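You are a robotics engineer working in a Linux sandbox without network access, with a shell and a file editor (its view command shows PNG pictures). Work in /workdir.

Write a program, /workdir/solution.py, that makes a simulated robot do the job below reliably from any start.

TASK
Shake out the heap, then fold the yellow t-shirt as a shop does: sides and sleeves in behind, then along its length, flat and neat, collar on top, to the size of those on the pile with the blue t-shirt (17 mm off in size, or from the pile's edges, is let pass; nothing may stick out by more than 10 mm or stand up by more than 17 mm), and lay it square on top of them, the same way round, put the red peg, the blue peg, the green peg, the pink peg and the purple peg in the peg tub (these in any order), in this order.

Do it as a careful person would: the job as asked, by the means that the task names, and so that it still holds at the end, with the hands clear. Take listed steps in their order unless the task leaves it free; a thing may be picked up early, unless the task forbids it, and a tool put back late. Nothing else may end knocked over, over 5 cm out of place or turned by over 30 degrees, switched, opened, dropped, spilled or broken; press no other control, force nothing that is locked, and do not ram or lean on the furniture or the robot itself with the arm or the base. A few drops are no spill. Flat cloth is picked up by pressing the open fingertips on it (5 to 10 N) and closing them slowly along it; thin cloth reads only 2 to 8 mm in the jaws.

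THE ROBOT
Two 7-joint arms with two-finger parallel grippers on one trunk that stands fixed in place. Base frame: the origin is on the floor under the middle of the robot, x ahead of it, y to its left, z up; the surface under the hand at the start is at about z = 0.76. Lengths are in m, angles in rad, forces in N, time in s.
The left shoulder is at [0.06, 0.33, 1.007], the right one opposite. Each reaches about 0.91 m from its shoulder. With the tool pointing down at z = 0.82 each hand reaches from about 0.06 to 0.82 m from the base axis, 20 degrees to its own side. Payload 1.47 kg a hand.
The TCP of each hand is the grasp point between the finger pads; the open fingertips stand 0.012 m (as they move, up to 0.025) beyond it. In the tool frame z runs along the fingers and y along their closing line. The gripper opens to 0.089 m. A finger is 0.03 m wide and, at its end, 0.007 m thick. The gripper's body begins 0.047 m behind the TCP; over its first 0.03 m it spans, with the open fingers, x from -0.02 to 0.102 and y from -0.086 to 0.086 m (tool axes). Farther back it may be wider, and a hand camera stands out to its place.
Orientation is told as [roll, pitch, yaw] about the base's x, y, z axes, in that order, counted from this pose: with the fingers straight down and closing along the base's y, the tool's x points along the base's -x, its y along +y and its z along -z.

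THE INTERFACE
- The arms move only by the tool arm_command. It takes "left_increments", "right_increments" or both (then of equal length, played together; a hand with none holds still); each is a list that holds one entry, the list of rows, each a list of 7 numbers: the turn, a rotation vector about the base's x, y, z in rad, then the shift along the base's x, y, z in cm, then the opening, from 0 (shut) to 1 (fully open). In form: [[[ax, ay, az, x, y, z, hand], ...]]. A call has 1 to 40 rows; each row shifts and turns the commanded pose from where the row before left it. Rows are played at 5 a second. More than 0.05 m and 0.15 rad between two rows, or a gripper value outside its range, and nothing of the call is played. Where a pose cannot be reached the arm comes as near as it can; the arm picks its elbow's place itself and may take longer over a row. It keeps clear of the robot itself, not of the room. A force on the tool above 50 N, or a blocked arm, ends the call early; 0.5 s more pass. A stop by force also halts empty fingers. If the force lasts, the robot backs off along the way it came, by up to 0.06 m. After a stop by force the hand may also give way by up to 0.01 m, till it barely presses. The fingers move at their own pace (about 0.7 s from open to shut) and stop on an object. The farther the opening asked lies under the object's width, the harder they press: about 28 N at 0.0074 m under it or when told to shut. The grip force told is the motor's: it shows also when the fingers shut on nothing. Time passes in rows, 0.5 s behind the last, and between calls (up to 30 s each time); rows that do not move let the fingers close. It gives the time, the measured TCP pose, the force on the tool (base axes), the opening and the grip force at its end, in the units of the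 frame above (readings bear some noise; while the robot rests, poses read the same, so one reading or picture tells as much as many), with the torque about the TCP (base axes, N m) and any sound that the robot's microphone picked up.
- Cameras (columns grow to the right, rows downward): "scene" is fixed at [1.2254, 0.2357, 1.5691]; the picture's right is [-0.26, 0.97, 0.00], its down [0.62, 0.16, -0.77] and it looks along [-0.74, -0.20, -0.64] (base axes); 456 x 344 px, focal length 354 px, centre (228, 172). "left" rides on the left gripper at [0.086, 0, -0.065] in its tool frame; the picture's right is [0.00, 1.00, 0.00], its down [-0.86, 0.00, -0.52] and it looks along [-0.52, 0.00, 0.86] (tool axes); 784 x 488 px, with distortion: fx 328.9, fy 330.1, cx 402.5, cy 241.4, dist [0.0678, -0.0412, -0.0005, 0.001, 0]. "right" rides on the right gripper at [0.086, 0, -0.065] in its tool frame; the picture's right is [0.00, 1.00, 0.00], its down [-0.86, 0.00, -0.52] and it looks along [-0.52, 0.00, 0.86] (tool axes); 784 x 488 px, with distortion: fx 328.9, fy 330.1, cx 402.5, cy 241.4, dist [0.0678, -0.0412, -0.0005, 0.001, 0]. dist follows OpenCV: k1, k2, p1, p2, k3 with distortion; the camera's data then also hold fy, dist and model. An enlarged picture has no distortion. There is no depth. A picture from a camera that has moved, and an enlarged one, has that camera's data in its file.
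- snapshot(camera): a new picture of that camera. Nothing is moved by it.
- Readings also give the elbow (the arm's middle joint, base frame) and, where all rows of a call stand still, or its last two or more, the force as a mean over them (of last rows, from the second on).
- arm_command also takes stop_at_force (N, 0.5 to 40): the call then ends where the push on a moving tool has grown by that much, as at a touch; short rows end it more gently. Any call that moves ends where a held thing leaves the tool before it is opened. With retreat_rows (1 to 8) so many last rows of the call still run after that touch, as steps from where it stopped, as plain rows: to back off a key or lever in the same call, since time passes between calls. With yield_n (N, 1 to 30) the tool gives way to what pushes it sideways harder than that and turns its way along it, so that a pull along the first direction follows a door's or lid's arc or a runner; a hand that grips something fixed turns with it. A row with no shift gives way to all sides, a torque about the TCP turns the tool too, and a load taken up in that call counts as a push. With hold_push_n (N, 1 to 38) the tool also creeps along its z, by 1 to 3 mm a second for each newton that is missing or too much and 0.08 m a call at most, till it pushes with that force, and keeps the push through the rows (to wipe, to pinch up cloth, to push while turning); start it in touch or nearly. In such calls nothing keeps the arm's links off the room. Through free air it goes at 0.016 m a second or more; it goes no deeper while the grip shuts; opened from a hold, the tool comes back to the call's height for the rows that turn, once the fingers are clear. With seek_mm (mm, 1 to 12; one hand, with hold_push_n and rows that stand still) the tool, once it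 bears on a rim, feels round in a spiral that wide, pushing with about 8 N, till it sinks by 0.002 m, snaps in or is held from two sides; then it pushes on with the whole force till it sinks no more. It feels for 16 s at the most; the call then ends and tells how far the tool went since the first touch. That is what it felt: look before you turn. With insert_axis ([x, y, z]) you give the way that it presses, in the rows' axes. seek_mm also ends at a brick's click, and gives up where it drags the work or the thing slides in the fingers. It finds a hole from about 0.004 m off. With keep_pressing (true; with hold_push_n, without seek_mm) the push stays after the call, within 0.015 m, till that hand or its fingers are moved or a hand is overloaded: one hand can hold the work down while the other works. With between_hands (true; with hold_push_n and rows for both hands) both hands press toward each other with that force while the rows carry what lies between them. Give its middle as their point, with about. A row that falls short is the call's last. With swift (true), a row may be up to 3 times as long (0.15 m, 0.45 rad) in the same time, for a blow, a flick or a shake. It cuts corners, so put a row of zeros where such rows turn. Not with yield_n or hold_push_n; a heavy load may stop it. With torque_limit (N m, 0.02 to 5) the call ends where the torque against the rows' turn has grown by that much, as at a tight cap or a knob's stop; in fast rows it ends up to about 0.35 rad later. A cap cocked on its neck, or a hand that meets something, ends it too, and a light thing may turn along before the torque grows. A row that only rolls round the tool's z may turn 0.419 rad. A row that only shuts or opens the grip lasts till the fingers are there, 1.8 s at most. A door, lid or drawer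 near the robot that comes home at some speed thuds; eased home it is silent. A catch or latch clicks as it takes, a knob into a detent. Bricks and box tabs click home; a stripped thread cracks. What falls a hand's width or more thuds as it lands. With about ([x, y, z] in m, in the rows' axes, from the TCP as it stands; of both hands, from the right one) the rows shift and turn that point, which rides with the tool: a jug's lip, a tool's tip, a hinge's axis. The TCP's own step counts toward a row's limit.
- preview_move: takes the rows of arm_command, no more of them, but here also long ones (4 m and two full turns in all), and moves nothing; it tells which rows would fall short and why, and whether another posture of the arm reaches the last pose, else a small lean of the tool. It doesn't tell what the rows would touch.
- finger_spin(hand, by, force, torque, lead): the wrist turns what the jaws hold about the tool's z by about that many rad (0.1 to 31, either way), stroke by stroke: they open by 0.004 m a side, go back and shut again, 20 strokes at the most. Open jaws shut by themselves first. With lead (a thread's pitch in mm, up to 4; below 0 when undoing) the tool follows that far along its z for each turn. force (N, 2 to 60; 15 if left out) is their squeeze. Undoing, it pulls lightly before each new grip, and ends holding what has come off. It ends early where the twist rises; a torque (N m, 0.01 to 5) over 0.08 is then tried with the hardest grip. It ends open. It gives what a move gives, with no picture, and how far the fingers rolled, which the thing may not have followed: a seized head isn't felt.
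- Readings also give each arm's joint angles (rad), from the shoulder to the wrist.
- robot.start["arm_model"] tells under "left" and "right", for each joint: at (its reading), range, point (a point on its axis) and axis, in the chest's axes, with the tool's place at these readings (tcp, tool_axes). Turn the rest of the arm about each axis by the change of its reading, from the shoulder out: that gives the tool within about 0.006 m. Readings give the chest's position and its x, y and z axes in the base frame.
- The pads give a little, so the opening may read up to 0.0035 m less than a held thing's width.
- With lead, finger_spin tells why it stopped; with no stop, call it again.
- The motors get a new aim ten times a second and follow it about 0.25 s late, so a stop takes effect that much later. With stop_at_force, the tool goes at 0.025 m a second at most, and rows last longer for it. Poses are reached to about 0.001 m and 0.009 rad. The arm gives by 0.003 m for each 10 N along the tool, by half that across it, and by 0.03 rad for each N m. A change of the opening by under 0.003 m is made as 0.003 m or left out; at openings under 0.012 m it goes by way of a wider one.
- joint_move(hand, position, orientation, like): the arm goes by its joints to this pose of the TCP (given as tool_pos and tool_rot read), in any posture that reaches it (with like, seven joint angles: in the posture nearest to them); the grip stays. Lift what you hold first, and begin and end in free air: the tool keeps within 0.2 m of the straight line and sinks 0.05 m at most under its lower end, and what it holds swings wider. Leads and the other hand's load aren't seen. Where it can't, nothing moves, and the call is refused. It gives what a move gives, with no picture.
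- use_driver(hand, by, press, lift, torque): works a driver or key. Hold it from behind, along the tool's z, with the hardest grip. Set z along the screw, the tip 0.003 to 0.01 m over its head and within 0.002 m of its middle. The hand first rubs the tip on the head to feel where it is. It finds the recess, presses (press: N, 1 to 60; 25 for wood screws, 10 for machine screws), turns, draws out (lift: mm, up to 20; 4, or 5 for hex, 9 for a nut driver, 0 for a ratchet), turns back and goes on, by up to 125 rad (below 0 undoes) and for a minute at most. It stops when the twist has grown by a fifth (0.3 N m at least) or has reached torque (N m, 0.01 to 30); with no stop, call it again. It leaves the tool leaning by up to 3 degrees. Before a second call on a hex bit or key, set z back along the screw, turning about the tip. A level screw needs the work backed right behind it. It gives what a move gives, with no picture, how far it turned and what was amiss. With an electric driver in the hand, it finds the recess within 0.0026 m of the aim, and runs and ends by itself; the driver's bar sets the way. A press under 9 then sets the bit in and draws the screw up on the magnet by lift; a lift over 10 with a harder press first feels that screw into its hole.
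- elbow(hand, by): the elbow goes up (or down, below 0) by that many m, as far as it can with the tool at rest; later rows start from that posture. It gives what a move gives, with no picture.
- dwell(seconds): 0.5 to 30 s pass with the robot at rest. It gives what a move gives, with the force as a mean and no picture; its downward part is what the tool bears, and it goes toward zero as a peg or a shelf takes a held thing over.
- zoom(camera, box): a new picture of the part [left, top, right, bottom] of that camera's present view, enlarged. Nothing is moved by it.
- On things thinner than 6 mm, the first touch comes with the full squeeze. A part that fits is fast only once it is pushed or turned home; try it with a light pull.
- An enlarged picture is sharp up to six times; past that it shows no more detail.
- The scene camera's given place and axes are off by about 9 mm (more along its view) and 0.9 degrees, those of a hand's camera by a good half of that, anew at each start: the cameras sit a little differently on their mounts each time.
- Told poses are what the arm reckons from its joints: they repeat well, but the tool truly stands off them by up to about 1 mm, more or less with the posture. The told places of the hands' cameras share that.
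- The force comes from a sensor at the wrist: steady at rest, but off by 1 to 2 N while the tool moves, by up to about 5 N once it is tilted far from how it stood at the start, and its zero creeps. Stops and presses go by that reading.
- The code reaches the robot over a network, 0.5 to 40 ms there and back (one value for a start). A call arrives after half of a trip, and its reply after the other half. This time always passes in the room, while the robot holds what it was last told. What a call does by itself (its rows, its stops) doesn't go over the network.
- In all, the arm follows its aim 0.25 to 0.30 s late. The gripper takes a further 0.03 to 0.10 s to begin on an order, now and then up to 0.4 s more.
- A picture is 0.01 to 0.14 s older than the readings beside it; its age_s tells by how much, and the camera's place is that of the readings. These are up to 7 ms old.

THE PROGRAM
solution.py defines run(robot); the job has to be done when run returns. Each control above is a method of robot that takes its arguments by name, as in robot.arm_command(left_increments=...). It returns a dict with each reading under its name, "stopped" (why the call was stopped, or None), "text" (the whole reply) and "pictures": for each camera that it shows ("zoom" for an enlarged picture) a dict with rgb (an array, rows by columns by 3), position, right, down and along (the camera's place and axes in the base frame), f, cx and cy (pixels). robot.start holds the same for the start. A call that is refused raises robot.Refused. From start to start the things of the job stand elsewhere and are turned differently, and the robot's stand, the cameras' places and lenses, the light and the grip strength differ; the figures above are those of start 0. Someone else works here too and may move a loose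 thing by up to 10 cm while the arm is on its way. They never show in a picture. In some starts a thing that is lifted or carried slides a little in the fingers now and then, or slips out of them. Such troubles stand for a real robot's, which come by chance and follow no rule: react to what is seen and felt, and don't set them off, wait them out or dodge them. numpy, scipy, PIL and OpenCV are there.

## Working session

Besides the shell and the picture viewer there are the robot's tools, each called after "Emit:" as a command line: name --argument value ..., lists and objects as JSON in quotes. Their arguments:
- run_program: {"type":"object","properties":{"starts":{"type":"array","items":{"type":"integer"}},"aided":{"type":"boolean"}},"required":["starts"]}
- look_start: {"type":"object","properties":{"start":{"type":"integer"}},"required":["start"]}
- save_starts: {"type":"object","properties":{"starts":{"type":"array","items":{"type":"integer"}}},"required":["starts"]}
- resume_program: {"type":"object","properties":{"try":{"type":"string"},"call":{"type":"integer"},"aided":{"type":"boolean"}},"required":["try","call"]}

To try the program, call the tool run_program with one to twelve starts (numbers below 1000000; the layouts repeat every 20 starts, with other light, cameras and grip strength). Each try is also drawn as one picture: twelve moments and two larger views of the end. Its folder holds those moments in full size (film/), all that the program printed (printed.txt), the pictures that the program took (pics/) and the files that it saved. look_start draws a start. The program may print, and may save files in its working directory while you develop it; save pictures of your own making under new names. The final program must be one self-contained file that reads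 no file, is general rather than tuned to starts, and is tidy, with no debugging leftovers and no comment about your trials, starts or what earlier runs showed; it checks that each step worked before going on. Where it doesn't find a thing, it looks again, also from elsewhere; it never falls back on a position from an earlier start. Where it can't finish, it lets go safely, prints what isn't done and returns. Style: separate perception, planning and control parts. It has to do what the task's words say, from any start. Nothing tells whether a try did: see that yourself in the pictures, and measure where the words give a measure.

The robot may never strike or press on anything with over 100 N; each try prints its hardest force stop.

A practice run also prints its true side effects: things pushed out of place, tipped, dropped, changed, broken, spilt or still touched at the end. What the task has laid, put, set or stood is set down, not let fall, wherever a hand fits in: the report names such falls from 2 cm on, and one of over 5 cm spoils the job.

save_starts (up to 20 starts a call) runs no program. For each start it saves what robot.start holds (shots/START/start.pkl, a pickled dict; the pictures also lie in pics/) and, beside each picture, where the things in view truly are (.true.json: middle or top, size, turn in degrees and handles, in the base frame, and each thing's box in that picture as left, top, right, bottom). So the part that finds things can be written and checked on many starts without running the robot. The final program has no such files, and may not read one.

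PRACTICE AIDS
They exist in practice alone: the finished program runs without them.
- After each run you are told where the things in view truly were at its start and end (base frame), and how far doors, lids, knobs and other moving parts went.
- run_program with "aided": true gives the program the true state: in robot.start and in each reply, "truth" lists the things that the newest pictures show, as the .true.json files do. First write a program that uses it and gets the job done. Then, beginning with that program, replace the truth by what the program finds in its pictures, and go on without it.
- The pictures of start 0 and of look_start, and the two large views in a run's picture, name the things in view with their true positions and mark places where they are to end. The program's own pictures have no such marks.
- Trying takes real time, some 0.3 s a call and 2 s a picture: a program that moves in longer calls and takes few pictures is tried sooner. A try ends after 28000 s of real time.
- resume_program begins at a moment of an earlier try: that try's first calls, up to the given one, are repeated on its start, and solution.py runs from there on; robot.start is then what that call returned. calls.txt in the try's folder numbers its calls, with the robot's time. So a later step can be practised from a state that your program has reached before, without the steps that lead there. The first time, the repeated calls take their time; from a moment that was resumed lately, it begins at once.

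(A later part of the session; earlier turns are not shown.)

```bash
cd /workdir; cat src/c_things.py src/d_plan.py
```

```text
# ---------------------------------------------------------------- perception: pile, pegs and tub

Box = namedtuple('Box', 'centre angle length width')


def bounding_box(points):
    """The least rectangle round some points; the angle is that of its length."""
    centre, size, angle = cv2.minAreaRect((points * 1000).astype(np.float32))
    return Box(vec(*centre) / 1000, angle + 90 * (size[1] > size[0]), max(size) / 1000, min(size) / 1000)


def right_half(picture, edge, z):
    return TopView(picture, (edge - 0.02, -0.62), (edge + 0.56, 0.12), z)


def find_blue_shirt(picture, edge, z):
    view = right_half(picture, edge, z)
    found = pieces(opened(has_hue(view.colours, PILE_HUES), 3), 15000)
    if not found:
        raise Trouble('the blue t-shirt is not in view')
    return Shape(view, found[0])


def find_pile_level(pictures, edge):
    """The height of the blue t-shirt's outline, from two pictures taken side by side above it."""
    z = TABLE_Z + 0.03
    sights = []
    for picture in pictures:
        sights += picture.origin, unit(vec(*find_blue_shirt(picture, edge, z).centre, z) - picture.origin)
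    return float(closest_approach(*sights)[0][2])


def find_pile(picture, edge, z):
    """The blue t-shirt as a panel whose origin is at its collar, with the shaded rim round it."""
    shape = find_blue_shirt(picture, edge, z)
    box = bounding_box(shape.outline)
    ways = [heading(box.angle), -heading(box.angle)]
    collar_end = min(ways, key=lambda way: ((shape.view.points[shape.mask] - box.centre) @ way
                                            > box.length / 2 - 0.02).sum())
    seen = fit_panel(shape, -collar_end)
    return Panel(Frame(seen.frame.at(-PILE_RIM, 0), seen.frame.down), seen.length + 2 * PILE_RIM,
                 seen.width + 2 * PILE_RIM, seen.waver)


def find_tub(picture, edge):
    view = right_half(picture, edge, TABLE_Z + TUB_HEIGHT)
    found = pieces(opened(has_hue(view.colours, TUB_HUES), 3), 700)
    if not found or found[0].sum() < 3000:
        raise Trouble('the peg tub is not in view')
    middle = view.points[found[0]].mean(0)
    points = [view.points[piece] for piece in found]
    return bounding_box(np.vstack([part for part in points if norm(part.mean(0) - middle) < 0.1]))


def find_pegs(picture, edge, z=TABLE_Z + 0.016):
    """The pegs in view, by colour."""
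    view = right_half(picture, edge, z)
    pegs = {}
    for name, hues in PEG_HUES.items():
        mask = opened(closed(has_hue(view.colours, hues), 7), 3)
        boxes = [bounding_box(view.points[piece]) for piece in pieces(mask, 450)]
        boxes = [box for box in boxes if 0.055 < box.length < 0.1 and 0.01 < box.width < 0.032]
        if boxes:
            pegs[name] = min(boxes, key=lambda box: abs(box.length - PEG_LENGTH))
    return pegs


def shows_in_tub(picture, tub, name):
    """Whether some of a peg is seen within the tub's rim."""
    view = TopView(picture, tub.centre - 0.1, tub.centre + 0.1, TABLE_Z + TUB_HEIGHT)
    inside = np.abs(Frame(tub.centre, heading(tub.angle)).of(view.points)).max(0) < tub.width / 2
    return opened(inside & has_hue(view.colours, PEG_HUES[name]), 3).sum() > 60

# ---------------------------------------------------------------- planning: poses
# A pose is a vector: TCP (3), lean as a rotation vector (3), unwrapped yaw (1), finger gap (1).

Pinch = namedtuple('Pinch', 'pose shift')


def azimuth(hand, position):
    return bearing(np.asarray(position)[:2] - SHOULDER[hand][:2])


def free_yaw(hand, position):
    """The yaw in the middle of the wrist's range: the camera faces away from the shoulder."""
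    return azimuth(hand, position) + 180 * SIDE[hand]


def make_pose(position, yaw, gap, tilt=0.0, toward=0.0):
    """The fingers lean by tilt from straight down toward a bearing."""
    return np.r_[position, np.radians(tilt) * heading(toward - 90), 0.0, np.radians(yaw), gap]


def turned_pose(position, turn, near_yaw, gap):
    """The pose for a rotation from straight down, with its yaw unwrapped toward a given one."""
    down = vec(0, 0, -1)
    along = turn.apply(down)
    lean = unit(np.cross(down, along)) * np.arccos(np.clip(along @ down, -1, 1))
    yaw = nearest_angle((Rotation.from_rotvec(-lean) * turn).as_rotvec()[2], near_yaw, 2 * np.pi)
    return np.r_[position, lean, yaw, gap]


def tool_axes(pose):
    return (Rotation.from_rotvec(pose[3:6]) * Rotation.from_euler('z', pose[6])).as_matrix() @ TOOL_DOWN


def altered(pose, shift=(0, 0, 0), gap=None):
    return np.r_[pose[:3] + shift, pose[3:7], pose[7] if gap is None else gap]


def finger_length(gap):
    """How far the fingertips stand beyond the TCP."""
    return 0.025 - 0.013 * (gap / FULL_GAP) ** 2


def stretch(hand, pose):
    """The distance from the shoulder to the wrist; the arm is straight at 0.649."""
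    along = tool_axes(pose)[:, 2]
    flange = pose[:3] - 0.247 * along - SHOULDER[hand]
    return norm(flange - 0.076 * unit(flange - (flange @ along) * along))


def reaching(hand, position, yaw, gap, toward=None, limit=0.615, tilts=range(0, 86)):
    """The most upright pose at a position that the arm reaches with ease."""
    toward = azimuth(hand, position) if toward is None else toward
    poses = []
    for tilt in tilts:
        poses.append(make_pose(position, yaw, gap, tilt, toward))
        if stretch(hand, poses[-1]) <= limit:
            return poses[-1]
    return min(poses, key=lambda pose: stretch(hand, pose))


def camera_pose(camera, yaw, tilt=CAMERA_TILT, gap=FULL_GAP):
    """The pose that puts the hand's camera at a point; with the default tilt it looks straight down."""
    pose = make_pose(camera, yaw, gap, tilt, yaw + 180)
    return altered(pose, -tool_axes(pose) @ CAMERA_MOUNT)


def touching(centre, z, yaw, gap, tilt, toward):
    """The pose with both fingertips on a surface about a point; leaning fingers touch with a corner."""
    pose = make_pose(vec(*centre, z + 0.013 * np.sin(np.radians(tilt))), yaw, gap, tilt, toward)
    return altered(pose, -tool_axes(pose)[:, 2] * finger_length(gap))


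def plan_pinch(hand, centre, yaw, gap, z=TABLE_Z, anchor=(0, 0)):
    """A pinch about a point, as upright and as near to a yaw as the reach allows.

    With an anchor, the finger that lies in that direction stays put and the other does all the travel.
    """
    options = itertools.product((0, 15, -15, 30, -30, 45, -45), range(36))
    for skew, tilt in sorted(options, key=lambda option: 0.4 * abs(option[0]) + option[1]):
        toward = nearest_angle(yaw + skew, azimuth(hand, centre), 180)
        pose = touching(centre + 0.008 * min(1, tilt / 10) * heading(toward), z, yaw + skew, gap, tilt, toward)
        if stretch(hand, altered(pose, (0, 0, 0.02))) <= 0.635:
            return Pinch(pose, vec(*anchor, 0) * (gap - 0.004) / 2)
    raise Trouble(f'the {hand} hand cannot reach the cloth')


class LineHold:
    """Both hands hold the ends of a line on the cloth, the fingers closing across it.

    The line's angle is the bearing from the right hand to the left one.
    """

    def __init__(self, ends, final_centre, final_angle):
        self.set_ends(ends)
        places = [(self.centre, self.angle), (final_centre, final_angle)]

        def cost(twists):
            strain = max(abs(angle + twist - free_yaw(hand, self.tip(hand, centre, angle)))
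                         for hand, twist in zip(HANDS, twists) for centre, angle in places)
            cameras_meet = self.span < 0.25 and twists[0] % 360 == 0 and twists[1] % 360 != 0
            return strain + 500 * cameras_meet

        self.twist = dict(zip(HANDS, min(itertools.product(range(-540, 541, 180), repeat=2), key=cost)))

    def set_ends(self, ends):
        self.ends = ends
        self.centre = (ends['left'] + ends['right']) / 2
        self.span = norm(ends['left'] - ends['right'])
        self.angle = nearest_angle(bearing(ends['left'] - ends['right']), 90)

    def tip(self, hand, centre, angle):
        return centre + SIDE[hand] * self.span / 2 * heading(angle)

    def pinches(self, gap, anchor):
        return {hand: plan_pinch(hand, self.ends[hand], self.angle + self.twist[hand], gap, anchor=anchor)
                for hand in HANDS}

    def poses(self, centre, angle, z):
        """The hands with their fingertips on the line, each leaning as little as its reach allows.

        They lean about the line where that helps enough, since any other lean wrinkles the cloth.
        """
        poses = {}
        for hand in HANDS:
            tip = vec(*self.tip(hand, centre, angle), z)
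            outward = azimuth(hand, tip)
            toward = np.clip(nearest_angle(angle + 90, outward, 180), outward - 33, outward + 33)
            for tilt in range(76):
                pose = make_pose(tip, angle + self.twist[hand], 0, tilt, toward)
                poses[hand] = altered(pose, -tool_axes(pose)[:, 2] * finger_length(0))
                if stretch(hand, poses[hand]) <= 0.625:
                    break
        return poses

    def path(self, stations):
        """Waypoints for both hands through stations of (centre, angle, fingertip height)."""
        fine = [vec(*stations[0][0], *stations[0][1:])]
        for centre, angle, z in stations[1:]:
            first, last = fine[-1], vec(*centre, angle, z)
            count = int(max(abs(last[2] - first[2]) / 15, norm((last - first)[[0, 1, 3]]) / 0.12)) + 1
            fine += [first + (last - first) * (i + 1) / count for i in range(count)]
        pairs = [self.poses(station[:2], station[2], station[3]) for station in fine]
        return {hand: [pair[hand] for pair in pairs] for hand in HANDS}


class CloseHold(LineHold):
    """A hold on a short line: the cameras face outward and the hands lean apart.

    They keep that lean and only swing about the line, so that the cloth between them stays straight.
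    """

    def __init__(self, ends):
        self.set_ends(ends)
        self.twist = {'left': 180, 'right': -360}
        self.splay = np.degrees(np.arcsin(max(0.0, 0.14 - self.span) / 0.18))
        self.least_pitch = 0

    def inward(self, hand, angle):
        return angle + 90 + 90 * SIDE[hand]

    def pinches(self, gap, anchor):
        poses = {hand: touching(self.ends[hand], TABLE_Z, self.angle + self.twist[hand], gap, self.splay,
                                self.inward(hand, self.angle)) for hand in HANDS}
        note('   close', self.splay, [round(stretch(hand, altered(pose, (0, 0, 0.02))), 3) for hand, pose in poses.items()])
        if max(stretch(hand, altered(pose, (0, 0, 0.02))) for hand, pose in poses.items()) > 0.645:
            raise Trouble('the hands cannot reach the cloth side by side')
        return {hand: Pinch(pose, np.zeros(3)) for hand, pose in poses.items()}

    def poses(self, centre, angle, z):
        for pitch in range(self.least_pitch, 76):
            poses = {}
            for hand in HANDS:
                yaw = np.radians(angle + self.twist[hand])
                turn = (Rotation.from_rotvec(np.radians(-pitch) * vec(*heading(angle), 0))
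                        * Rotation.from_rotvec(np.radians(self.splay) * vec(*heading(self.inward(hand, angle) - 90), 0))
                        * Rotation.from_euler('z', yaw))
                pose = turned_pose(vec(*self.tip(hand, centre, angle), z), turn, yaw, 0)
                poses[hand] = altered(pose, -tool_axes(pose)[:, 2] * finger_length(0))
            if max(stretch(hand, pose) for hand, pose in poses.items()) <= 0.63:
                break
        return poses


def interpolate(starts, waypoints, step, turn):
    """Rows of poses that take each hand through its waypoints, the hands keeping time."""
    rows = {hand: [] for hand in waypoints}
    current = {hand: starts[hand] for hand in waypoints}
    for targets in zip(*waypoints.values()):
        changes = {hand: target - current[hand] for hand, target in zip(waypoints, targets)}
        count = max(max(norm(c[:3]) / step, (norm(c[3:6]) + abs(c[6])) / turn) for c in changes.values())
        count = max(1, int(np.ceil(count - 1e-6)))
        for hand, change in changes.items():
            rows[hand] += [altered(current[hand] + change * (i + 1) / count, gap=current[hand][7] + change[7])
                           for i in range(count)]
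            current[hand] = rows[hand][-1]
    return rows


def hover(hand, pose, height):
    """A pose above another, drawn toward the shoulder if the arm would be overstretched."""
    above = altered(pose, (0, 0, height))
    while stretch(hand, above) > 0.635:
        above[:2] -= 0.003 * heading(azimuth(hand, above))
    return above
```

```bash
cd /workdir; cat src/e_plan.py src/f_move.py src/g_look.py
```

```text
# ---------------------------------------------------------------- planning: the t-shirt

Lay = namedtuple('Lay', 'end angle way')


def awkwardness(ends):
    """How hard it is for the hands to take two points: too far to reach, or one hand under the other arm."""
    cost = 0.0
    for hand, other in (HANDS, HANDS[::-1]):
        arm = ends[other] - SHOULDER[other][:2]
        offset = ends[hand] - SHOULDER[other][:2]
        clearance = norm(offset - arm * np.clip(offset @ arm / (arm @ arm), 0, 1))
        reach = norm(ends[hand] - SHOULDER[hand][:2])
        cost += max(0.0, 0.22 - clearance) + max(0.0, reach - 0.72) * 0.6 + max(0.0, reach - 0.8) * 3
    return cost + max(0.0, ends['right'][1] - ends['left'][1]) * 0.5


def share_out(first, second):
    """Gives two points to the two hands."""
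    return min(({'left': first, 'right': second}, {'left': second, 'right': first}), key=awkwardness)


def handiest(holds):
    """Of some pairs of ends, the one that the hands take most easily, if they can take any."""
    return min((ends for ends in holds if awkwardness(ends) < 0.16), key=awkwardness, default=None)


def plan_lay(edge, limit, forward, width, angle):
    """Where to end trailing the shirt sideways, collar to the left, as near as the free part of the table lets it lie.

    The shirt trails behind the hands by its width, which go away from the robot if forward is 1.
    """
    way = forward * heading(angle - 90)
    body = [(0.228, 0.0), (0.228, width - 0.18), (0.1, width), (-0.205, width - 0.08), (-0.205, 0.0)]
    offsets = np.array([along * heading(angle) - behind * way for along, behind in body])
    x = max(0.004 - offsets[:, 0].min(), 0.07)
    return Lay(vec(edge + x, limit - offsets[:, 1].min()), angle, way)


def hem_corner(cloth, frame, sign):
    return cloth.within(cloth.extreme(frame.down + 0.8 * sign * frame.across), 0.028)


def plan_hem_hold(cloth, frame):
    return handiest([share_out(*(hem_corner(cloth, frame, sign) for sign in (1, -1)))])


def side_ends(cloth, frame, sign):
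    """A shoulder for the left hand, and the hem corner below it for the right.

    Where the side is short, its hem is tucked in; it is then taken higher up, so that the hem can fall free.
    """
    shoulder = np.array([frame.at(s, sign * t) for t in (0.1, 0.085, 0.07, 0.055) for s in np.arange(0.03, 0.1, 0.002)])
    shoulder = shoulder[cloth.depth_at(shoulder) > 0.018]
    low = hem_corner(cloth, frame, sign)
    s, t = frame.of(low)
    if not len(shoulder) or s < 0.24 or sign * t < 0:
        return None
    if np.hypot(s, t) < 0.385:
        flank = frame.at(max(s - 0.07, 0.235), sign * np.arange(0.2, 0.03, -0.002))
        low = next(iter(flank[cloth.depth_at(flank) > 0.02]), low)
    return {'left': shoulder[0], 'right': low}


def plan_side_hold(cloth, frame, signs):
    """The ends of the first of some sides that the hands can take."""
    holds = (side_ends(cloth, frame, sign) for sign in signs)
    return next((ends for ends in holds if ends and handiest([ends])), None)


def plan_corner_hold(cloth):
    """The corner that has trailed farthest behind the shirt, with one of the ends that it was held by."""
    near, right, left = (cloth.within(cloth.extreme(way), 0.028) for way in ((-1, 0), (0.3, -1), (0.3, 1)))
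    for ends in ({'left': near, 'right': right}, {'left': left, 'right': near}):
        if norm(ends['left'] - ends['right']) > 0.2 and handiest([ends]):
            return ends
    return None


def strip_widths(pile):
    """How wide to fold the shirt at the shoulders and at the hem; both ends spread when it is laid on the pile."""
    return pile.width - vec(VAR['shoulder'], VAR['hem'])


def plan_first_fold(collar, sides, widths):
    """The ends of the line along which a side that lies spread out is folded in, and the way to that side."""
    shoulder, hem = widths / 2 + 0.003
    options = [({'left': collar.frame.at(0.048, side.sign * (collar.half_width - NECK_HALF + shoulder)),
                 'right': side.frame.at(BODY_LENGTH - 0.022, side.sign * hem)},
                side.sign * side.frame.across) for side in sides if side.clean]
    return min((option for option in options if handiest(option[:1])), key=lambda option: awkwardness(option[0]),
               default=None)


def plan_second_fold(cloth, collar, sides, widths):
    """The same for the other side, measured from the first fold; None unless that fold is straight and in place."""
    for side in sides:
        hem = side.frame.at(BODY_LENGTH, 0)
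        frame = Frame(collar.frame.origin, hem - collar.frame.origin)
        length = norm(hem - frame.origin)
        line, waver = fit_edge(cloth, frame, -side.sign, 0.06, length - 0.025)
        places = vec(0.048, length - 0.022)
        folds = -side.sign * np.polyval(line, places)
        note('   half', side.clean, side.error, 'length', length, 'folds', folds, 'want', widths / 2, 'waver', waver)
        if side.clean and waver < 0.009 and np.all(np.abs(folds - widths / 2) < (0.013, 0.019)):
            return dict(zip(HANDS, frame.at(places, side.sign * (widths - folds)))), side.sign * frame.across
    return None


def plan_length_fold(cloth, collar, pile):
    """The ends of the line across the folded strip; None unless the strip is straight and as wide as planned."""
    strip = fit_panel(cloth, cloth.centre - collar.frame.origin)
    off_centre = strip.frame.of(collar.frame.origin)[1]

    def edges(s):
        return vec(*(np.polyval(fit_edge(cloth, strip.frame, -SIDE[hand], s - 0.03, s + 0.03)[0], s) for hand in HANDS))

    s = pile.length + 0.016
    widths = vec(*(np.ptp(edges(place)) for place in (0.07, s, strip.length - 0.05)))
    note('   strip', strip.length, strip.width, widths, strip_widths(pile), strip.waver, off_centre)
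    if (strip.width > pile.width + 0.008 or widths[:2].min() < pile.width - 0.034 or strip.waver > 0.011
            or abs(strip.length - BODY_LENGTH) > 0.035 or abs(off_centre) > 0.016):
        return None
    return {hand: strip.frame.at(s, t + VAR['inset'] * SIDE[hand]) for hand, t in zip(HANDS, edges(s))}


def plan_pick_up(cloth, frame, laid, turn):
    """A point to lift the shirt by: a sleeve if its frame is known, else a tip that stands out.

    A shirt that has been laid out is not taken again by the ends that it was held by.
    """
    if frame:
        ways = [sign * frame.across - 0.3 * frame.down for sign in (1, -1)]
    else:
        ways = [heading(angle) for angle in (range(140, 221, 20) if laid else range(0, 360, 20))]
    tips = [cloth.extreme(way) for way in ways]
    tips = [tip for tip in tips if norm(tip - SHOULDER['left'][:2]) < 0.76] or tips
    tips.sort(key=lambda tip: tip[0] if laid else -norm(tip - cloth.centre))
    apart = [tip for tip in tips if norm(tip - tips[0]) > 0.1]
    return cloth.within(apart[0] if turn % 2 and apart else tips[0], 0.022)


def misfit_on_pile(cloth, pile):
    """By how much the shirt's outline passes each edge of the pile: collar, fold and the two sides."""
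    s, t = pile.frame.of(cloth.outline)
    return vec(-s.min(), s.max() - pile.length, t.max() - pile.width / 2, -t.min() - pile.width / 2)


# ---------------------------------------------------------------- planning: the pegs


def peg_pose(centre, angle, z, gap):
    """The right hand's pose with its fingertips at a height, closing across a peg."""
    return reaching('right', vec(*centre, z + finger_length(gap)), nearest_angle(angle, -115, 180), gap, limit=0.63)


def is_in_tub(tub, point):
    return np.abs(Frame(tub.centre, heading(tub.angle)).of(point)).max() < tub.width / 2


def place_in_tub(tub, count):
    """Where the next peg goes, and which way it lies: three side by side, the others on top."""
    angle = nearest_angle(tub.angle, 90, 90)
    return tub.centre + (-0.025, 0.025, 0.0, -0.012, 0.012)[count % 5] * heading(angle - 90), angle

# ---------------------------------------------------------------- control


class Arms:
    """Moves the two hands between poses, and raises Trouble when a move does not end as planned."""

    def __init__(self, robot):
        self.robot = robot
        self.reading = dict(robot.start)
        self.pose = {}
        self.mount = {camera: np.zeros(6) for camera in (*HANDS, 'scene')}
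        self.white = {camera: np.ones(3) for camera in self.mount}
        for hand in HANDS:
            position = self.reading[f'{hand}_tool_pos']
            yaw = free_yaw(hand, position) + SIDE[hand] * np.degrees(self.reading[f'{hand}_joint angles'][6])
            shut = self.reading[f'{hand}_gripper_force'] > 5
            self.pose[hand] = make_pose(position, yaw, 0.0 if shut else self.gap(hand))
        self._read(self.reading)

    def _read(self, reply):
        self.reading.update(reply)
        for hand, before in self.pose.items():
            turn = Rotation.from_euler('xyz', self.reading[f'{hand}_tool_rot'])
            self.pose[hand] = turned_pose(self.reading[f'{hand}_tool_pos'], turn, before[6], before[7])

    def gap(self, hand):
        return self.reading[f'{hand}_finger_gap']

    def fingertips(self, hand):
        return self.pose[hand][:3] + tool_axes(self.pose[hand])[:, 2] * finger_length(self.gap(hand))

    def holds(self, hand):
        return self.pose[hand][7] == 0 and self.gap(hand) > 0.0009

    def tension(self):
        """The pull between the two hands."""
        way = unit(self.pose['left'][:3] - self.pose['right'][:3])
        return (vec(*self.reading['right_ft_force']) - self.reading['left_ft_force']) @ way / 2

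    def check_hold(self, hands=HANDS):
        for hand in hands:
            if not self.holds(hand):
                raise Trouble(f'the {hand} hand is empty')

    def play(self, rows, **options):
        """Plays rows of poses; returns why they were stopped, if they were."""
        for first in range(0, len(next(iter(rows.values()))), 40):
            increments, goals = {}, {}
            for hand, poses in rows.items():
                poses = [self.pose[hand]] + poses[first:first + 40]
                increments[f'{hand}_increments'] = [[
                    [*Rotation.from_matrix(tool_axes(b) @ tool_axes(a).T).as_rotvec().round(6).tolist(),
                     *((b - a)[:3] * 100).round(5).tolist(), float(np.clip(b[7] / FULL_GAP, 0, 1))]
                    for a, b in zip(poses, poses[1:])]]
                goals[hand] = poses[-1]
            try:
                reply = self.robot.arm_command(**increments, **options)
            except self.robot.Refused as refusal:
                raise Trouble(f'a move was refused: {refusal}')
            for hand, goal in goals.items():
                self.pose[hand] = np.r_[goal[:6], (self.pose[hand][6] + goal[6]) / 2, goal[7]]
            self._read(reply)
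            if reply['stopped']:
                return reply['stopped']
        return None

    def move(self, step=0.045, turn=0.14, settle=0, **waypoints):
        """Takes the named hands through their waypoints together."""
        waypoints = {hand: w if isinstance(w, list) else [w] for hand, w in waypoints.items()}
        for _ in range(2):
            rows = interpolate(self.pose, waypoints, step, turn)
            stopped = self.play({hand: poses + poses[-1:] * settle for hand, poses in rows.items()})
            if stopped:
                raise Trouble(stopped)
            short = [hand for hand, w in waypoints.items() if norm(self.pose[hand][:3] - w[-1][:3]) > 0.008]
            if not short:
                return
            for hand in short:
                self.raise_elbow(hand, always=True)
            waypoints = {hand: w[-1:] for hand, w in waypoints.items()}
        raise Trouble(f'the {short[0]} hand fell short of its goal')

    def raise_elbow(self, hand, always=False):
        """Brings an elbow that has drifted sideways back up, where the joints have most room."""
        if always or abs(self.reading[f'{hand}_joint angles'][2]) > 0.4:
            try:
                self._read(self.robot.elbow(hand=hand, by=0.2))
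            except self.robot.Refused:
                pass

    def take_posture(self, hand, pose, elbow, wrist):
        """Goes to a pose by the joints, with the elbow up and both it and the wrist bent about as given."""
        angles = Rotation.from_matrix(tool_axes(pose) @ TOOL_DOWN).as_euler('xyz')
        roll = SIDE[hand] * (pose[6] - np.radians(free_yaw(hand, pose)))
        posture = [-SIDE[hand] * np.radians(azimuth(hand, pose)), -0.3, 0.0, elbow, 0.0, wrist, roll]
        try:
            reply = self.robot.joint_move(hand=hand, position=pose[:3].tolist(), orientation=angles.tolist(),
                                          like=[float(angle) for angle in posture])
            self.pose[hand][6] = pose[6]
            self._read(reply)
        except self.robot.Refused as refusal:
            note('joint_move refused', refusal)
        self.move(**{hand: pose})

    def level_wrist(self, hand, pose):
        self.take_posture(hand, pose, 2.6, -0.7)

    def straighten(self, hand):
        """Brings an arm that is high over the table back to its plain posture."""
        self.raise_elbow(hand)
        joints = self.reading[f'{hand}_joint angles']
        if abs(joints[2]) > 1.0 or abs(joints[4]) > 1.3:
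            self.take_posture(hand, self.pose[hand].copy(), 2.3, 1.0)

    def shot(self, camera):
        return self.robot.snapshot(camera=camera)['pictures'][camera]

    def picture(self, camera):
        return Picture(self.shot(camera), self.mount[camera], self.white[camera])

    def touch_down(self, hand, depth):
        """Lowers a hand gently until it meets something; tells whether it did."""
        rows = interpolate(self.pose, {hand: [altered(self.pose[hand], (0, 0, -depth))]}, 0.004, 0.1)
        return bool(self.play(rows, stop_at_force=4))

    def pinch(self, pinches, clearance=0.06):
        """Presses the fingertips on the cloth and draws them together along it."""
        self.move(**{hand: [hover(hand, p.pose, clearance), altered(p.pose, (0, 0, 0.008))]
                     for hand, p in pinches.items()})
        count = max(int((p.pose[7] - 0.0125) / 0.0045) for p in pinches.values()) + 1
        rows = {}
        for hand, p in pinches.items():
            start = self.pose[hand]
            rows[hand] = [start] * 4
            for gap in [*np.linspace(start[7], 0.0125, count + 1)[1:], 0.0]:
                share = 1 - gap / start[7]
                rows[hand].append(altered(start, (p.shift + (0, 0, 0.001)) * share, gap))
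        stopped = self.play(rows, hold_push_n=7)
        if stopped:
            raise Trouble(stopped)
        for hand in pinches:
            if self.gap(hand) < 0.0017:
                raise Trouble(f'the {hand} hand missed the cloth')

    def shake(self):
        rows = {hand: [altered(self.pose[hand], (0, 0, -dip)) for dip in (0.07, 0.07, 0, 0) * 2]
                for hand in HANDS}
        stopped = self.play(rows, swift=True)
        if stopped:
            raise Trouble(stopped)

    def release(self, away, hands=HANDS, gap=0.03):
        """Opens the hands so that only the finger on the side away from the cloth moves, and lifts them off."""
        rows = {}
        for hand in hands:
            start = self.pose[hand]
            opening = [altered(start, vec(*away, 0) * (g - 0.005) / 2, g) for g in (0.014, 0.022, gap, gap)]
            back = -tool_axes(start)[:, 2]
            rows[hand] = opening + [altered(opening[-1], back * rise) for rise in (0.015, 0.035, 0.06)]
        stopped = self.play(rows)
        if stopped:
            raise Trouble(stopped)


# ---------------------------------------------------------------- the job: looking round


class Lookout:
    """Takes the cameras to where they see the table, and keeps what holds for the whole job."""

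    def __init__(self, arms):
        self.arms = arms
        self.edge = None
        self.limit = None
        self.pile_level = None

    def survey(self):
        """Views the table from several places, to calibrate the hand cameras and find the room to work in."""
        arms = self.arms
        spots = {'left': [(0.42, 0.30, 0.47), (0.60, 0.22, 0.36), (0.45, 0.20, 0.50)],
                 'right': [(0.45, -0.28, 0.47), (0.60, -0.17, 0.36), (0.45, -0.20, 0.50)]}
        start = dict(arms.pose)
        shots = {hand: [arms.shot(hand)] for hand in HANDS}
        arms.move(**{hand: altered(start[hand], (0, 0, max(0, 1.15 - start[hand][2])), FULL_GAP) for hand in HANDS})
        for index, (share, tilt) in enumerate(((0.5, 31), (0.75, 15), (1.0, 31))):
            poses = {}
            for hand in HANDS:
                x, y, height = spots[hand][index]
                yaw = (1 - share) * np.degrees(start[hand][6]) + share * 180 * SIDE[hand]
                poses[hand] = camera_pose(vec(x, y, TABLE_Z + height), yaw, tilt)
            arms.move(settle=1, **poses)
            for hand in HANDS:
                shots[hand].append(arms.shot(hand))
                arms.raise_elbow(hand)
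        for hand in HANDS:
            arms.mount[hand] = calibrate_mount(shots[hand])
            arms.white[hand] = table_white(shots[hand][-1], vec(*spots[hand][-1][:2]))
        arms.white['scene'] = table_white(arms.robot.start['pictures']['scene'], vec(0.52, 0.15))
        self.edge = find_table_edge(Picture(shots['left'][1], arms.mount['left'], arms.white['left']))
        picture = Picture(shots['right'][-1], arms.mount['right'], arms.white['right'])
        self.limit = find_free_limit(picture, self.edge)
        centre = find_blue_shirt(picture, self.edge, TABLE_Z + 0.03).centre
        pictures = [self.view_from('right', centre + (-0.03, dy), 0.33) for dy in (-0.06, 0.06)]
        self.pile_level = find_pile_level(pictures, self.edge)

    def view_from(self, hand, spot, height):
        """A picture straight down from over a spot."""
        self.arms.move(settle=1, **{hand: self.way_up(hand, spot, height)})
        return self.arms.picture(hand)

    def way_up(self, hand, spot, height, tilt=CAMERA_TILT):
        pose = self.arms.pose[hand]
        return [hover(hand, pose, max(0.0, TABLE_Z + 0.15 - pose[2])),
                camera_pose(vec(*spot, TABLE_Z + height), 180 * SIDE[hand], tilt)]

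    def stand_clear(self, left_y=None):
        """Lifts both hands to where they look down on the table."""
        left_y = self.limit + 0.22 if left_y is None else left_y
        self.arms.move(settle=1, left=self.way_up('left', vec(self.edge + 0.25, left_y), 0.545, 22),
                       right=self.way_up('right', vec(self.edge + 0.14, -0.22), 0.5))
        for hand in HANDS:
            self.arms.straighten(hand)

    def cloth(self, z, left_y=None):
        """The yellow shirt from above; where it is not before the left arm, it is looked for to either side."""
        for y in (left_y, 0.45, 0.1):
            self.stand_clear(y)
            try:
                return find_cloth(self.arms.picture('left'), self.edge, z)
            except Trouble:
                pass
        return find_cloth(self.arms.picture('right'), self.edge, z)

    def pile(self):
        """The pile, seen from close above it."""
        rough = find_blue_shirt(self.view_from('right', vec(self.edge + 0.14, -0.22), 0.5), self.edge, self.pile_level)
        return find_pile(self.view_from('right', rough.centre - (0.02, 0), 0.36), self.edge, self.pile_level)
```

```bash
cd /workdir; cat src/h_job.py
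```

```text
# ---------------------------------------------------------------- the job: the t-shirt


class ShirtJob:
    """Brings the shirt step by step from a heap to the pile, choosing each step from a new look at it."""

    def __init__(self, arms, look):
        self.arms, self.look = arms, look
        self.size = look.pile()
        self.folds = 0
        self.expected = None
        self.free_side = None
        self.steps = []

    def run(self):
        """Tells whether the shirt has come to lie folded on the pile."""
        while len(self.steps) < 45 and self.arms.reading['time'] < VAR['time']:
            try:
                if self.advance(self.look.cloth(TABLE_Z + 0.004 + 0.003 * self.folds, None if self.steps else 0.4)):
                    return True
            except Trouble as trouble:
                note('TROUBLE', trouble)
                self.steps.append('trouble')
                self.let_go()
        return False

    def begins(self, step, plan, most):
        """Tells whether there is a plan for a step that has not been taken too often in a row, and counts it."""
        if plan is None or self.steps[-most:] == [step] * most:
            return False
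        self.steps.append(step)
        return True

    def advance(self, cloth):
        """Takes the most advanced step that the shirt is ready for; tells whether that was the last."""
        folds, expected, free_side = self.folds, self.expected, self.free_side
        self.folds, self.expected, self.free_side = 0, None, None
        collar, hem = find_collar(cloth, expected), find_hem(cloth)
        frame, sides = None, []
        if is_sound(cloth, collar) or expected and collar.neck_error < 0.0045:
            frame = collar.frame
            sides = [side for side in (find_side(cloth, collar, sign) for sign in (1, -1)) if side]
        face_up = bool(frame) and lies_face_up(cloth, frame)
        note('STATE', folds, 'area', cloth.area, 'neck', collar.neck_error, collar.half_width, 'up', face_up, [(s.sign, bool(s.clean), round(s.error, 4)) for s in sides], 'hem', bool(hem), 'frame', bool(frame), 'exp', expected and (expected.origin.round(3).tolist(), round(bearing(expected.down)), free_side, round(norm(expected.origin - collar.frame.origin), 3)))
        frame = frame or expected or (hem if hem and hem.of(cloth.outline)[0].min() < 0.07 else None)
        signs = [free_side] if free_side else sorted((1, -1), key=lambda sign: (
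            sign not in [side.sign for side in sides], sign if face_up else -sign))
        widths = strip_widths(self.size)
        if face_up and folds == 2 and self.begins('stack', ends := plan_length_fold(cloth, collar, self.size), 2):
            return self.stack(ends)
        if face_up and folds and self.begins('second fold', fold := plan_second_fold(cloth, collar, sides, widths), 2):
            self.fold_second_side(*fold)
        elif face_up and self.begins('first fold', fold := plan_first_fold(collar, sides, widths), 6):
            self.fold_first_side(*fold)
        elif frame and self.begins('side', ends := plan_side_hold(cloth, frame, signs), 4):
            self.spread_from_side(ends)
        elif hem and self.begins('hem', ends := plan_hem_hold(cloth, hem), 2):
            self.spread_from_corners(ends)
        elif cloth.area > 0.07 and not frame and self.begins('corner', ends := plan_corner_hold(cloth), 2):
            self.spread_from_corners(ends)
        else:
            spot = plan_pick_up(cloth, frame, cloth.area > 0.04, self.steps.count('shake'))
            self.steps.append('shake')
            self.stand_by()
            self.arms.pinch({'left': plan_pinch('left', spot, free_yaw('left', spot), 0.05)}, clearance=0.12)
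            self.shake_out()
        return False

    # -- shaking out

    def stand_by(self):
        """Levels the right wrist, ready to look at the shirt from the side."""
        self.arms.level_wrist('right', self.side_view(SHOULDER['right'][:2] + 0.7 * heading(10), 0, TABLE_Z + 0.355))

    def shake_out(self):
        """Shakes out the shirt that the left hand has pinched, and lays it on the table."""
        note('HANG', self.arms.fingertips('left'))
        self.hang()
        self.take_low_end()
        self.shake_and_spread()

    def hang(self):
        """Lets the shirt hang from the left hand."""
        arms = self.arms
        place = vec(self.look.edge + 0.14, 0.25)
        yaw = free_yaw('left', place)
        arms.move(left=[hover('left', arms.pose['left'], 0.1),
                        reaching('left', vec(*place, TABLE_Z + 0.36), yaw, 0, tilts=range(20, 86))])
        arms.move(step=0.03, settle=3, left=reaching('left', vec(*place, TABLE_Z + 0.68), yaw, 0, tilts=[62]),
                  right=self.side_view(place, 0, TABLE_Z + 0.32))
        arms.check_hold(['left'])

    @staticmethod
    def side_view(place, swing, height):
        """The right hand's pose for seeing the end of a cloth that hangs over a place, down to a height."""
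        way = azimuth('right', place) + swing
        return camera_pose(vec(*(place - 0.26 * heading(way)), height + 0.135), way - 180, 80)

    def sight_low_end(self, holder, swing, height):
        """The camera's place and its ray to the low end; where that is not in view it looks again higher up."""
        arms = self.arms
        for rise in (0.0, 0.1):
            pose = self.side_view(holder[:2], swing, height + rise)
            if abs(arms.reading['right_joint angles'][2]) > 1.2:
                arms.level_wrist('right', pose)
            if norm(pose[:3] - arms.pose['right'][:3]) > 0.02:
                arms.move(settle=2, right=pose)
            picture = arms.picture('right')
            ray = find_low_end(picture, holder)
            if ray is not None:
                return picture.origin, ray
        raise Trouble('the hanging t-shirt is not in view')

    def take_low_end(self):
        """Grips the lowest end of the hanging shirt with the right hand."""
        arms = self.arms
        holder = arms.fingertips('left')
        way = azimuth('right', holder)
        origin, ray = self.sight_low_end(holder, 0, TABLE_Z + 0.32)
        height = max(origin[2] + ray[2] * norm(holder[:2] - origin[:2]) / norm(ray[:2]), TABLE_Z + 0.14)
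        for swing in (28, 15, 28):
            sights = self.sight_low_end(holder, swing, height) + self.sight_low_end(holder, 0, height)
            middle, miss = closest_approach(*sights)
            origin, ray = sights[2:]
            end = origin + ray * ((middle - origin) @ ray)
            note('low end', end, 'from holder', end - holder, 'miss', miss, 'gap', arms.gap('left'))
            if norm(end[:2] - holder[:2]) > 0.15 or end[2] < TABLE_Z + 0.1:
                continue
            ahead = vec(*heading(way), 0)
            grip = make_pose(end + (0, 0, 0.022) + min(abs(miss), 0.015) * ahead, way - 180, FULL_GAP, 88, way)
            arms.move(step=0.035, right=[altered(grip, -0.09 * ahead), grip])
            arms.move(right=altered(arms.pose['right'], gap=0.0))
            if arms.holds('right'):
                return
            arms.move(right=altered(grip, -0.09 * ahead))
            arms.check_hold(['left'])
        raise Trouble('the right hand missed the low end')

    def shake_and_spread(self):
        """Stretches the shirt between the hands, shakes it and trails it down on to the table."""
        arms, edge = self.arms, self.look.edge
        length = norm(arms.fingertips('left') - arms.pose['right'][:3]) - 0.005
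        note('length', length, arms.gap('left'), arms.gap('right'))
        low = self.look.limit + max(0.03, 0.24 - length / 2)

        def pair(x, z):
            return {'left': reaching('left', vec(edge + x, low + length, TABLE_Z + z), 170, 0),
                    'right': reaching('right', vec(edge + x, low, TABLE_Z + z), -120, 0)}

        way = azimuth('right', arms.pose['right'])
        upright = make_pose(arms.pose['right'][:3] + vec(*(-0.08 * heading(way)), 0.04), way - 180, 0, 15, way)
        beside = upright[:3] + 0.9 * length * unit(vec(0.1, 0.8, 0.6))
        arms.move(left=[reaching('left', beside, 170, 0, tilts=range(35, 86)), pair(0.09, 0.46)['left']],
                  right=[upright, pair(0.09, 0.46)['right']])
        arms.shake()
        path = [pair(0.05, 0.36), pair(0.07, 0.28), pair(0.31, 0.05), pair(0.36, 0.04)]
        arms.move(**{hand: [poses[hand] for poses in path] for hand in HANDS})
        arms.move(**{hand: altered(arms.pose[hand], gap=0.05) for hand in HANDS})

    def let_go(self):
        """Lowers whatever cloth is in the hands on to the free part of the table and opens them."""
        arms, edge, middle = self.arms, self.look.edge, self.look.limit + 0.22
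        high = [hand for hand in HANDS if arms.holds(hand) and arms.pose[hand][2] > TABLE_Z + 0.07]
        try:
            for hand in HANDS:
                if high and hand not in high:
                    arms.move(**{hand: altered(arms.pose[hand], gap=0.05)})
                    arms.move(**{hand: self.look.way_up(hand, vec(edge + 0.12, 0.2 + 0.42 * SIDE[hand]), 0.5)})
            waypoints = {}
            for hand in high:
                y = middle + (0.13 * SIDE[hand] if len(high) == 2 else 0)
                yaw = free_yaw(hand, vec(edge + 0.25, y))
                height = max(arms.pose[hand][2], TABLE_Z + 0.3)
                waypoints[hand] = [hover(hand, arms.pose[hand], height - arms.pose[hand][2]),
                                   reaching(hand, vec(edge + 0.14, y, height - 0.05), yaw, 0),
                                   reaching(hand, vec(edge + 0.33, y, TABLE_Z + 0.06), yaw, 0)]
            if waypoints:
                arms.move(**waypoints)
        except Trouble as trouble:
            note('TROUBLE in let_go', trouble)
        arms.play({hand: [altered(arms.pose[hand], gap=max(0.05, arms.pose[hand][7]))] for hand in HANDS})

    # -- holding a line of the shirt

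    def take(self, hold, gap=0.04, anchor=(0, 0)):
        self.arms.pinch(hold.pinches(gap, anchor))
        hold.set_ends({hand: self.arms.fingertips(hand)[:2] for hand in HANDS})
        note('TAKE', self.steps[-1], hold.ends['left'], hold.ends['right'], 'span', hold.span, 'gaps', self.arms.gap('left'), self.arms.gap('right'))

    def lift(self, hold, centre, angle, height):
        self.arms.move(**hold.path([(hold.centre, hold.angle, TABLE_Z + 0.05),
                                    ((hold.centre + centre) / 2, (hold.angle + angle) / 2, TABLE_Z + 0.65 * height),
                                    (centre, angle, TABLE_Z + height)]))
        self.arms.check_hold()

    def tauten(self, hold, z, most):
        """Draws the hands apart by small steps, till the line between them takes a slight pull."""
        self.arms.move(settle=2, **hold.poses(hold.centre, hold.angle, z))
        slack, span = self.arms.tension(), hold.span
        pulls = []
        while hold.span < span + most and self.arms.tension() < slack + 0.8:
            hold.span += 0.004
            self.arms.move(settle=2, **hold.poses(hold.centre, hold.angle, z))
            pulls.append(self.arms.tension() - slack)
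        note('   tauten', slack, np.array(pulls))

    def trail(self, hold, lay, hang):
        """Lays the hanging shirt down by drawing it over the table, and lets go of it."""
        def stations(*steps):
            return hold.path([(lay.end - lay.way * back, lay.angle, TABLE_Z + height) for back, height in steps])

        self.arms.move(step=0.035, settle=3, **stations((hang + 0.03, hang + 0.035)))
        self.arms.check_hold()
        self.arms.move(step=0.035, **stations((hang + 0.03, hang), (hang - 0.02, hang - 0.085), (0.1, 0.065),
                                              (0.04, 0.018), (0.0, 0.008)))
        self.arms.release(lay.way)

    def expect(self, hold, lay):
        """Notes how a shirt should lie that has been trailed by one side, its shoulder in the left hand."""
        shoulder = hold.tip('left', lay.end, lay.angle)
        self.expected = Frame(shoulder + 0.048 * heading(lay.angle) - 0.075 * lay.way, -heading(lay.angle))
        self.free_side = -int(np.sign(self.expected.across @ lay.way))

    def spread_from_corners(self, ends):
        """Shakes the shirt by two corners and lays it out slantwise, trailing toward the left arm."""
        edge, limit = self.look.edge, self.look.limit
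        along, way = heading(62) * norm(ends['left'] - ends['right']) / 2, heading(-28)
        lay = Lay(vec(edge + 0.475 - along[0], limit + 0.02 + along[1]), 62, way)
        hold = LineHold(ends, lay.end - 0.2 * way, lay.angle)
        self.take(hold)
        self.lift(hold, lay.end - 0.33 * way, lay.angle, 0.52)
        self.arms.shake()
        self.trail(hold, lay, 0.4)

    def spread_from_side(self, ends):
        """Shakes the shirt by one side and lays it out face up, so that the other side lies smooth."""
        edge, middle = self.look.edge, self.look.limit + 0.22
        hold = LineHold(ends, vec(edge + 0.22, middle), 90)
        self.take(hold)
        hold.span += np.clip(0.37 - hold.span, 0.004, 0.016)
        top = vec(edge + 0.16, middle, TABLE_Z + 0.45)
        self.lift(hold, top[:2], 90, top[2] - TABLE_Z)
        self.arms.shake()
        forward = -1 if hangs_facing(self.arms.picture('scene'), top, vec(0, 1)) else 1
        note('forward', forward)
        lay = plan_lay(edge, self.look.limit, forward, 0.375, 90)
        lay = lay._replace(end=lay.end + (0, max(0.0, 0.36 - hold.span) / 2))
        self.trail(hold, lay, 0.35)
        self.expect(hold, lay)

    # -- folding

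    def fold_first_side(self, ends, outward):
        """Lifts the shirt by the fold line and lays it down over the side that hangs from that line."""
        forward = np.sign(normal(ends['right'] - ends['left']) @ outward)
        lay = plan_lay(self.look.edge, self.look.limit - 0.005, forward, 0.3, FOLD_ANGLE)
        hold = LineHold(ends, lay.end, lay.angle)
        self.take(hold, anchor=-outward)
        hold.span += 0.006
        self.lift(hold, lay.end - 0.33 * lay.way, lay.angle, 0.38)
        self.trail(hold, lay, 0.33)
        self.expect(hold, lay)
        self.folds = 1

    def fold_second_side(self, ends, outward):
        """Lifts the fold line just far enough for the side to swing in under it."""
        hold = LineHold(ends, (ends['left'] + ends['right']) / 2, 90)
        self.take(hold, anchor=-outward)
        hold.span += 0.006
        lay = Lay(hold.centre, hold.angle, outward)

        def stations(*steps):
            return hold.path([(lay.end - outward * back, lay.angle, TABLE_Z + height) for back, height in steps])

        self.arms.move(step=0.03, settle=2, **stations((0.015, 0.04), (0.09, 0.12), (VAR['back'], 0.148)))
        self.arms.check_hold()
        self.arms.move(step=0.025, **stations((0.07, 0.06), (0.03, 0.02), (-VAR['over'], 0.008)))
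        self.arms.release(outward)
        self.expect(hold, lay)
        self.folds, self.free_side = 2, None

    def stack(self, ends):
        """Lifts the strip by its middle and lays it on the pile, the hem's half under the collar's."""
        arms = self.arms
        pile = self.look.pile()
        top = self.look.pile_level + 0.011
        ahead = -pile.frame.down
        end, angle = pile.frame.at(pile.length - 0.013, 0), bearing(ahead) + 90
        note('PILE', pile.frame.at(pile.length / 2, 0), bearing(ahead), pile.length, pile.width, top, VAR)

        def stations(*steps):
            return [(end + ahead * back, angle, top + height) for back, height in steps]

        hold = CloseHold(ends)
        self.take(hold, gap=0.05)
        self.tauten(hold, TABLE_Z + 0.05, 0.018)
        arms.move(step=0.03, settle=3, **hold.path([(hold.centre, 0.75 * hold.angle + 0.25 * angle, TABLE_Z + 0.3),
                                                    *stations((0.24, 0.265))]))
        arms.check_hold()
        peek(self, 'hang')
        hold.least_pitch = VAR['pitch']
        arms.move(step=0.025, **hold.path(stations((0.24, 0.235), (0.215, 0.185), (0.06, 0.06), (0.02, 0.026), (0.0, 0.016))))
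        peek(self, 'laid')
        arms.release(-ahead)
        self.look.stand_clear()
        middle = pile.frame.at(pile.length / 2, 0)
        for dy in (-0.05, 0.05):
            self.look.view_from('right', middle + (-0.02, dy), 0.36)
        picture = self.look.view_from('right', middle - (0.02, 0), 0.36)
        cloth = find_cloth(picture, self.look.edge, top + 0.015)
        misfit = misfit_on_pile(cloth, pile)
        note('MISFIT', misfit)
        after_stack(self, pile, top)
        if VAR['again'] > arms.reading['time']:
            self.take_off_pile(cloth, pile, top)
            return False
        return True

    def take_off_pile(self, cloth, pile, top):
        """Lifts a shirt that does not lie as it should off the pile by its shoulder, and shakes it out anew."""
        arms = self.arms
        spots = pile.frame.at(np.arange(0.045, pile.length - 0.03, 0.002), -0.06)
        spot = spots[np.argmax(cloth.depth_at(spots) >= min(0.018, cloth.depth_at(spots).max()))]
        arms.move(right=self.look.way_up('right', vec(self.look.edge + 0.1, -0.55), 0.5))
        arms.pinch({'left': plan_pinch('left', spot, nearest_angle(90, free_yaw('left', spot), 180), 0.04, top + 0.01)})
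        place = vec(self.look.edge + 0.2, 0.2)
        arms.move(left=[hover('left', arms.pose['left'], 0.15),
                        reaching('left', vec(*place, TABLE_Z + 0.3), free_yaw('left', place), 0)])
        self.stand_by()
        self.steps.append('shake')
        self.shake_out()
```

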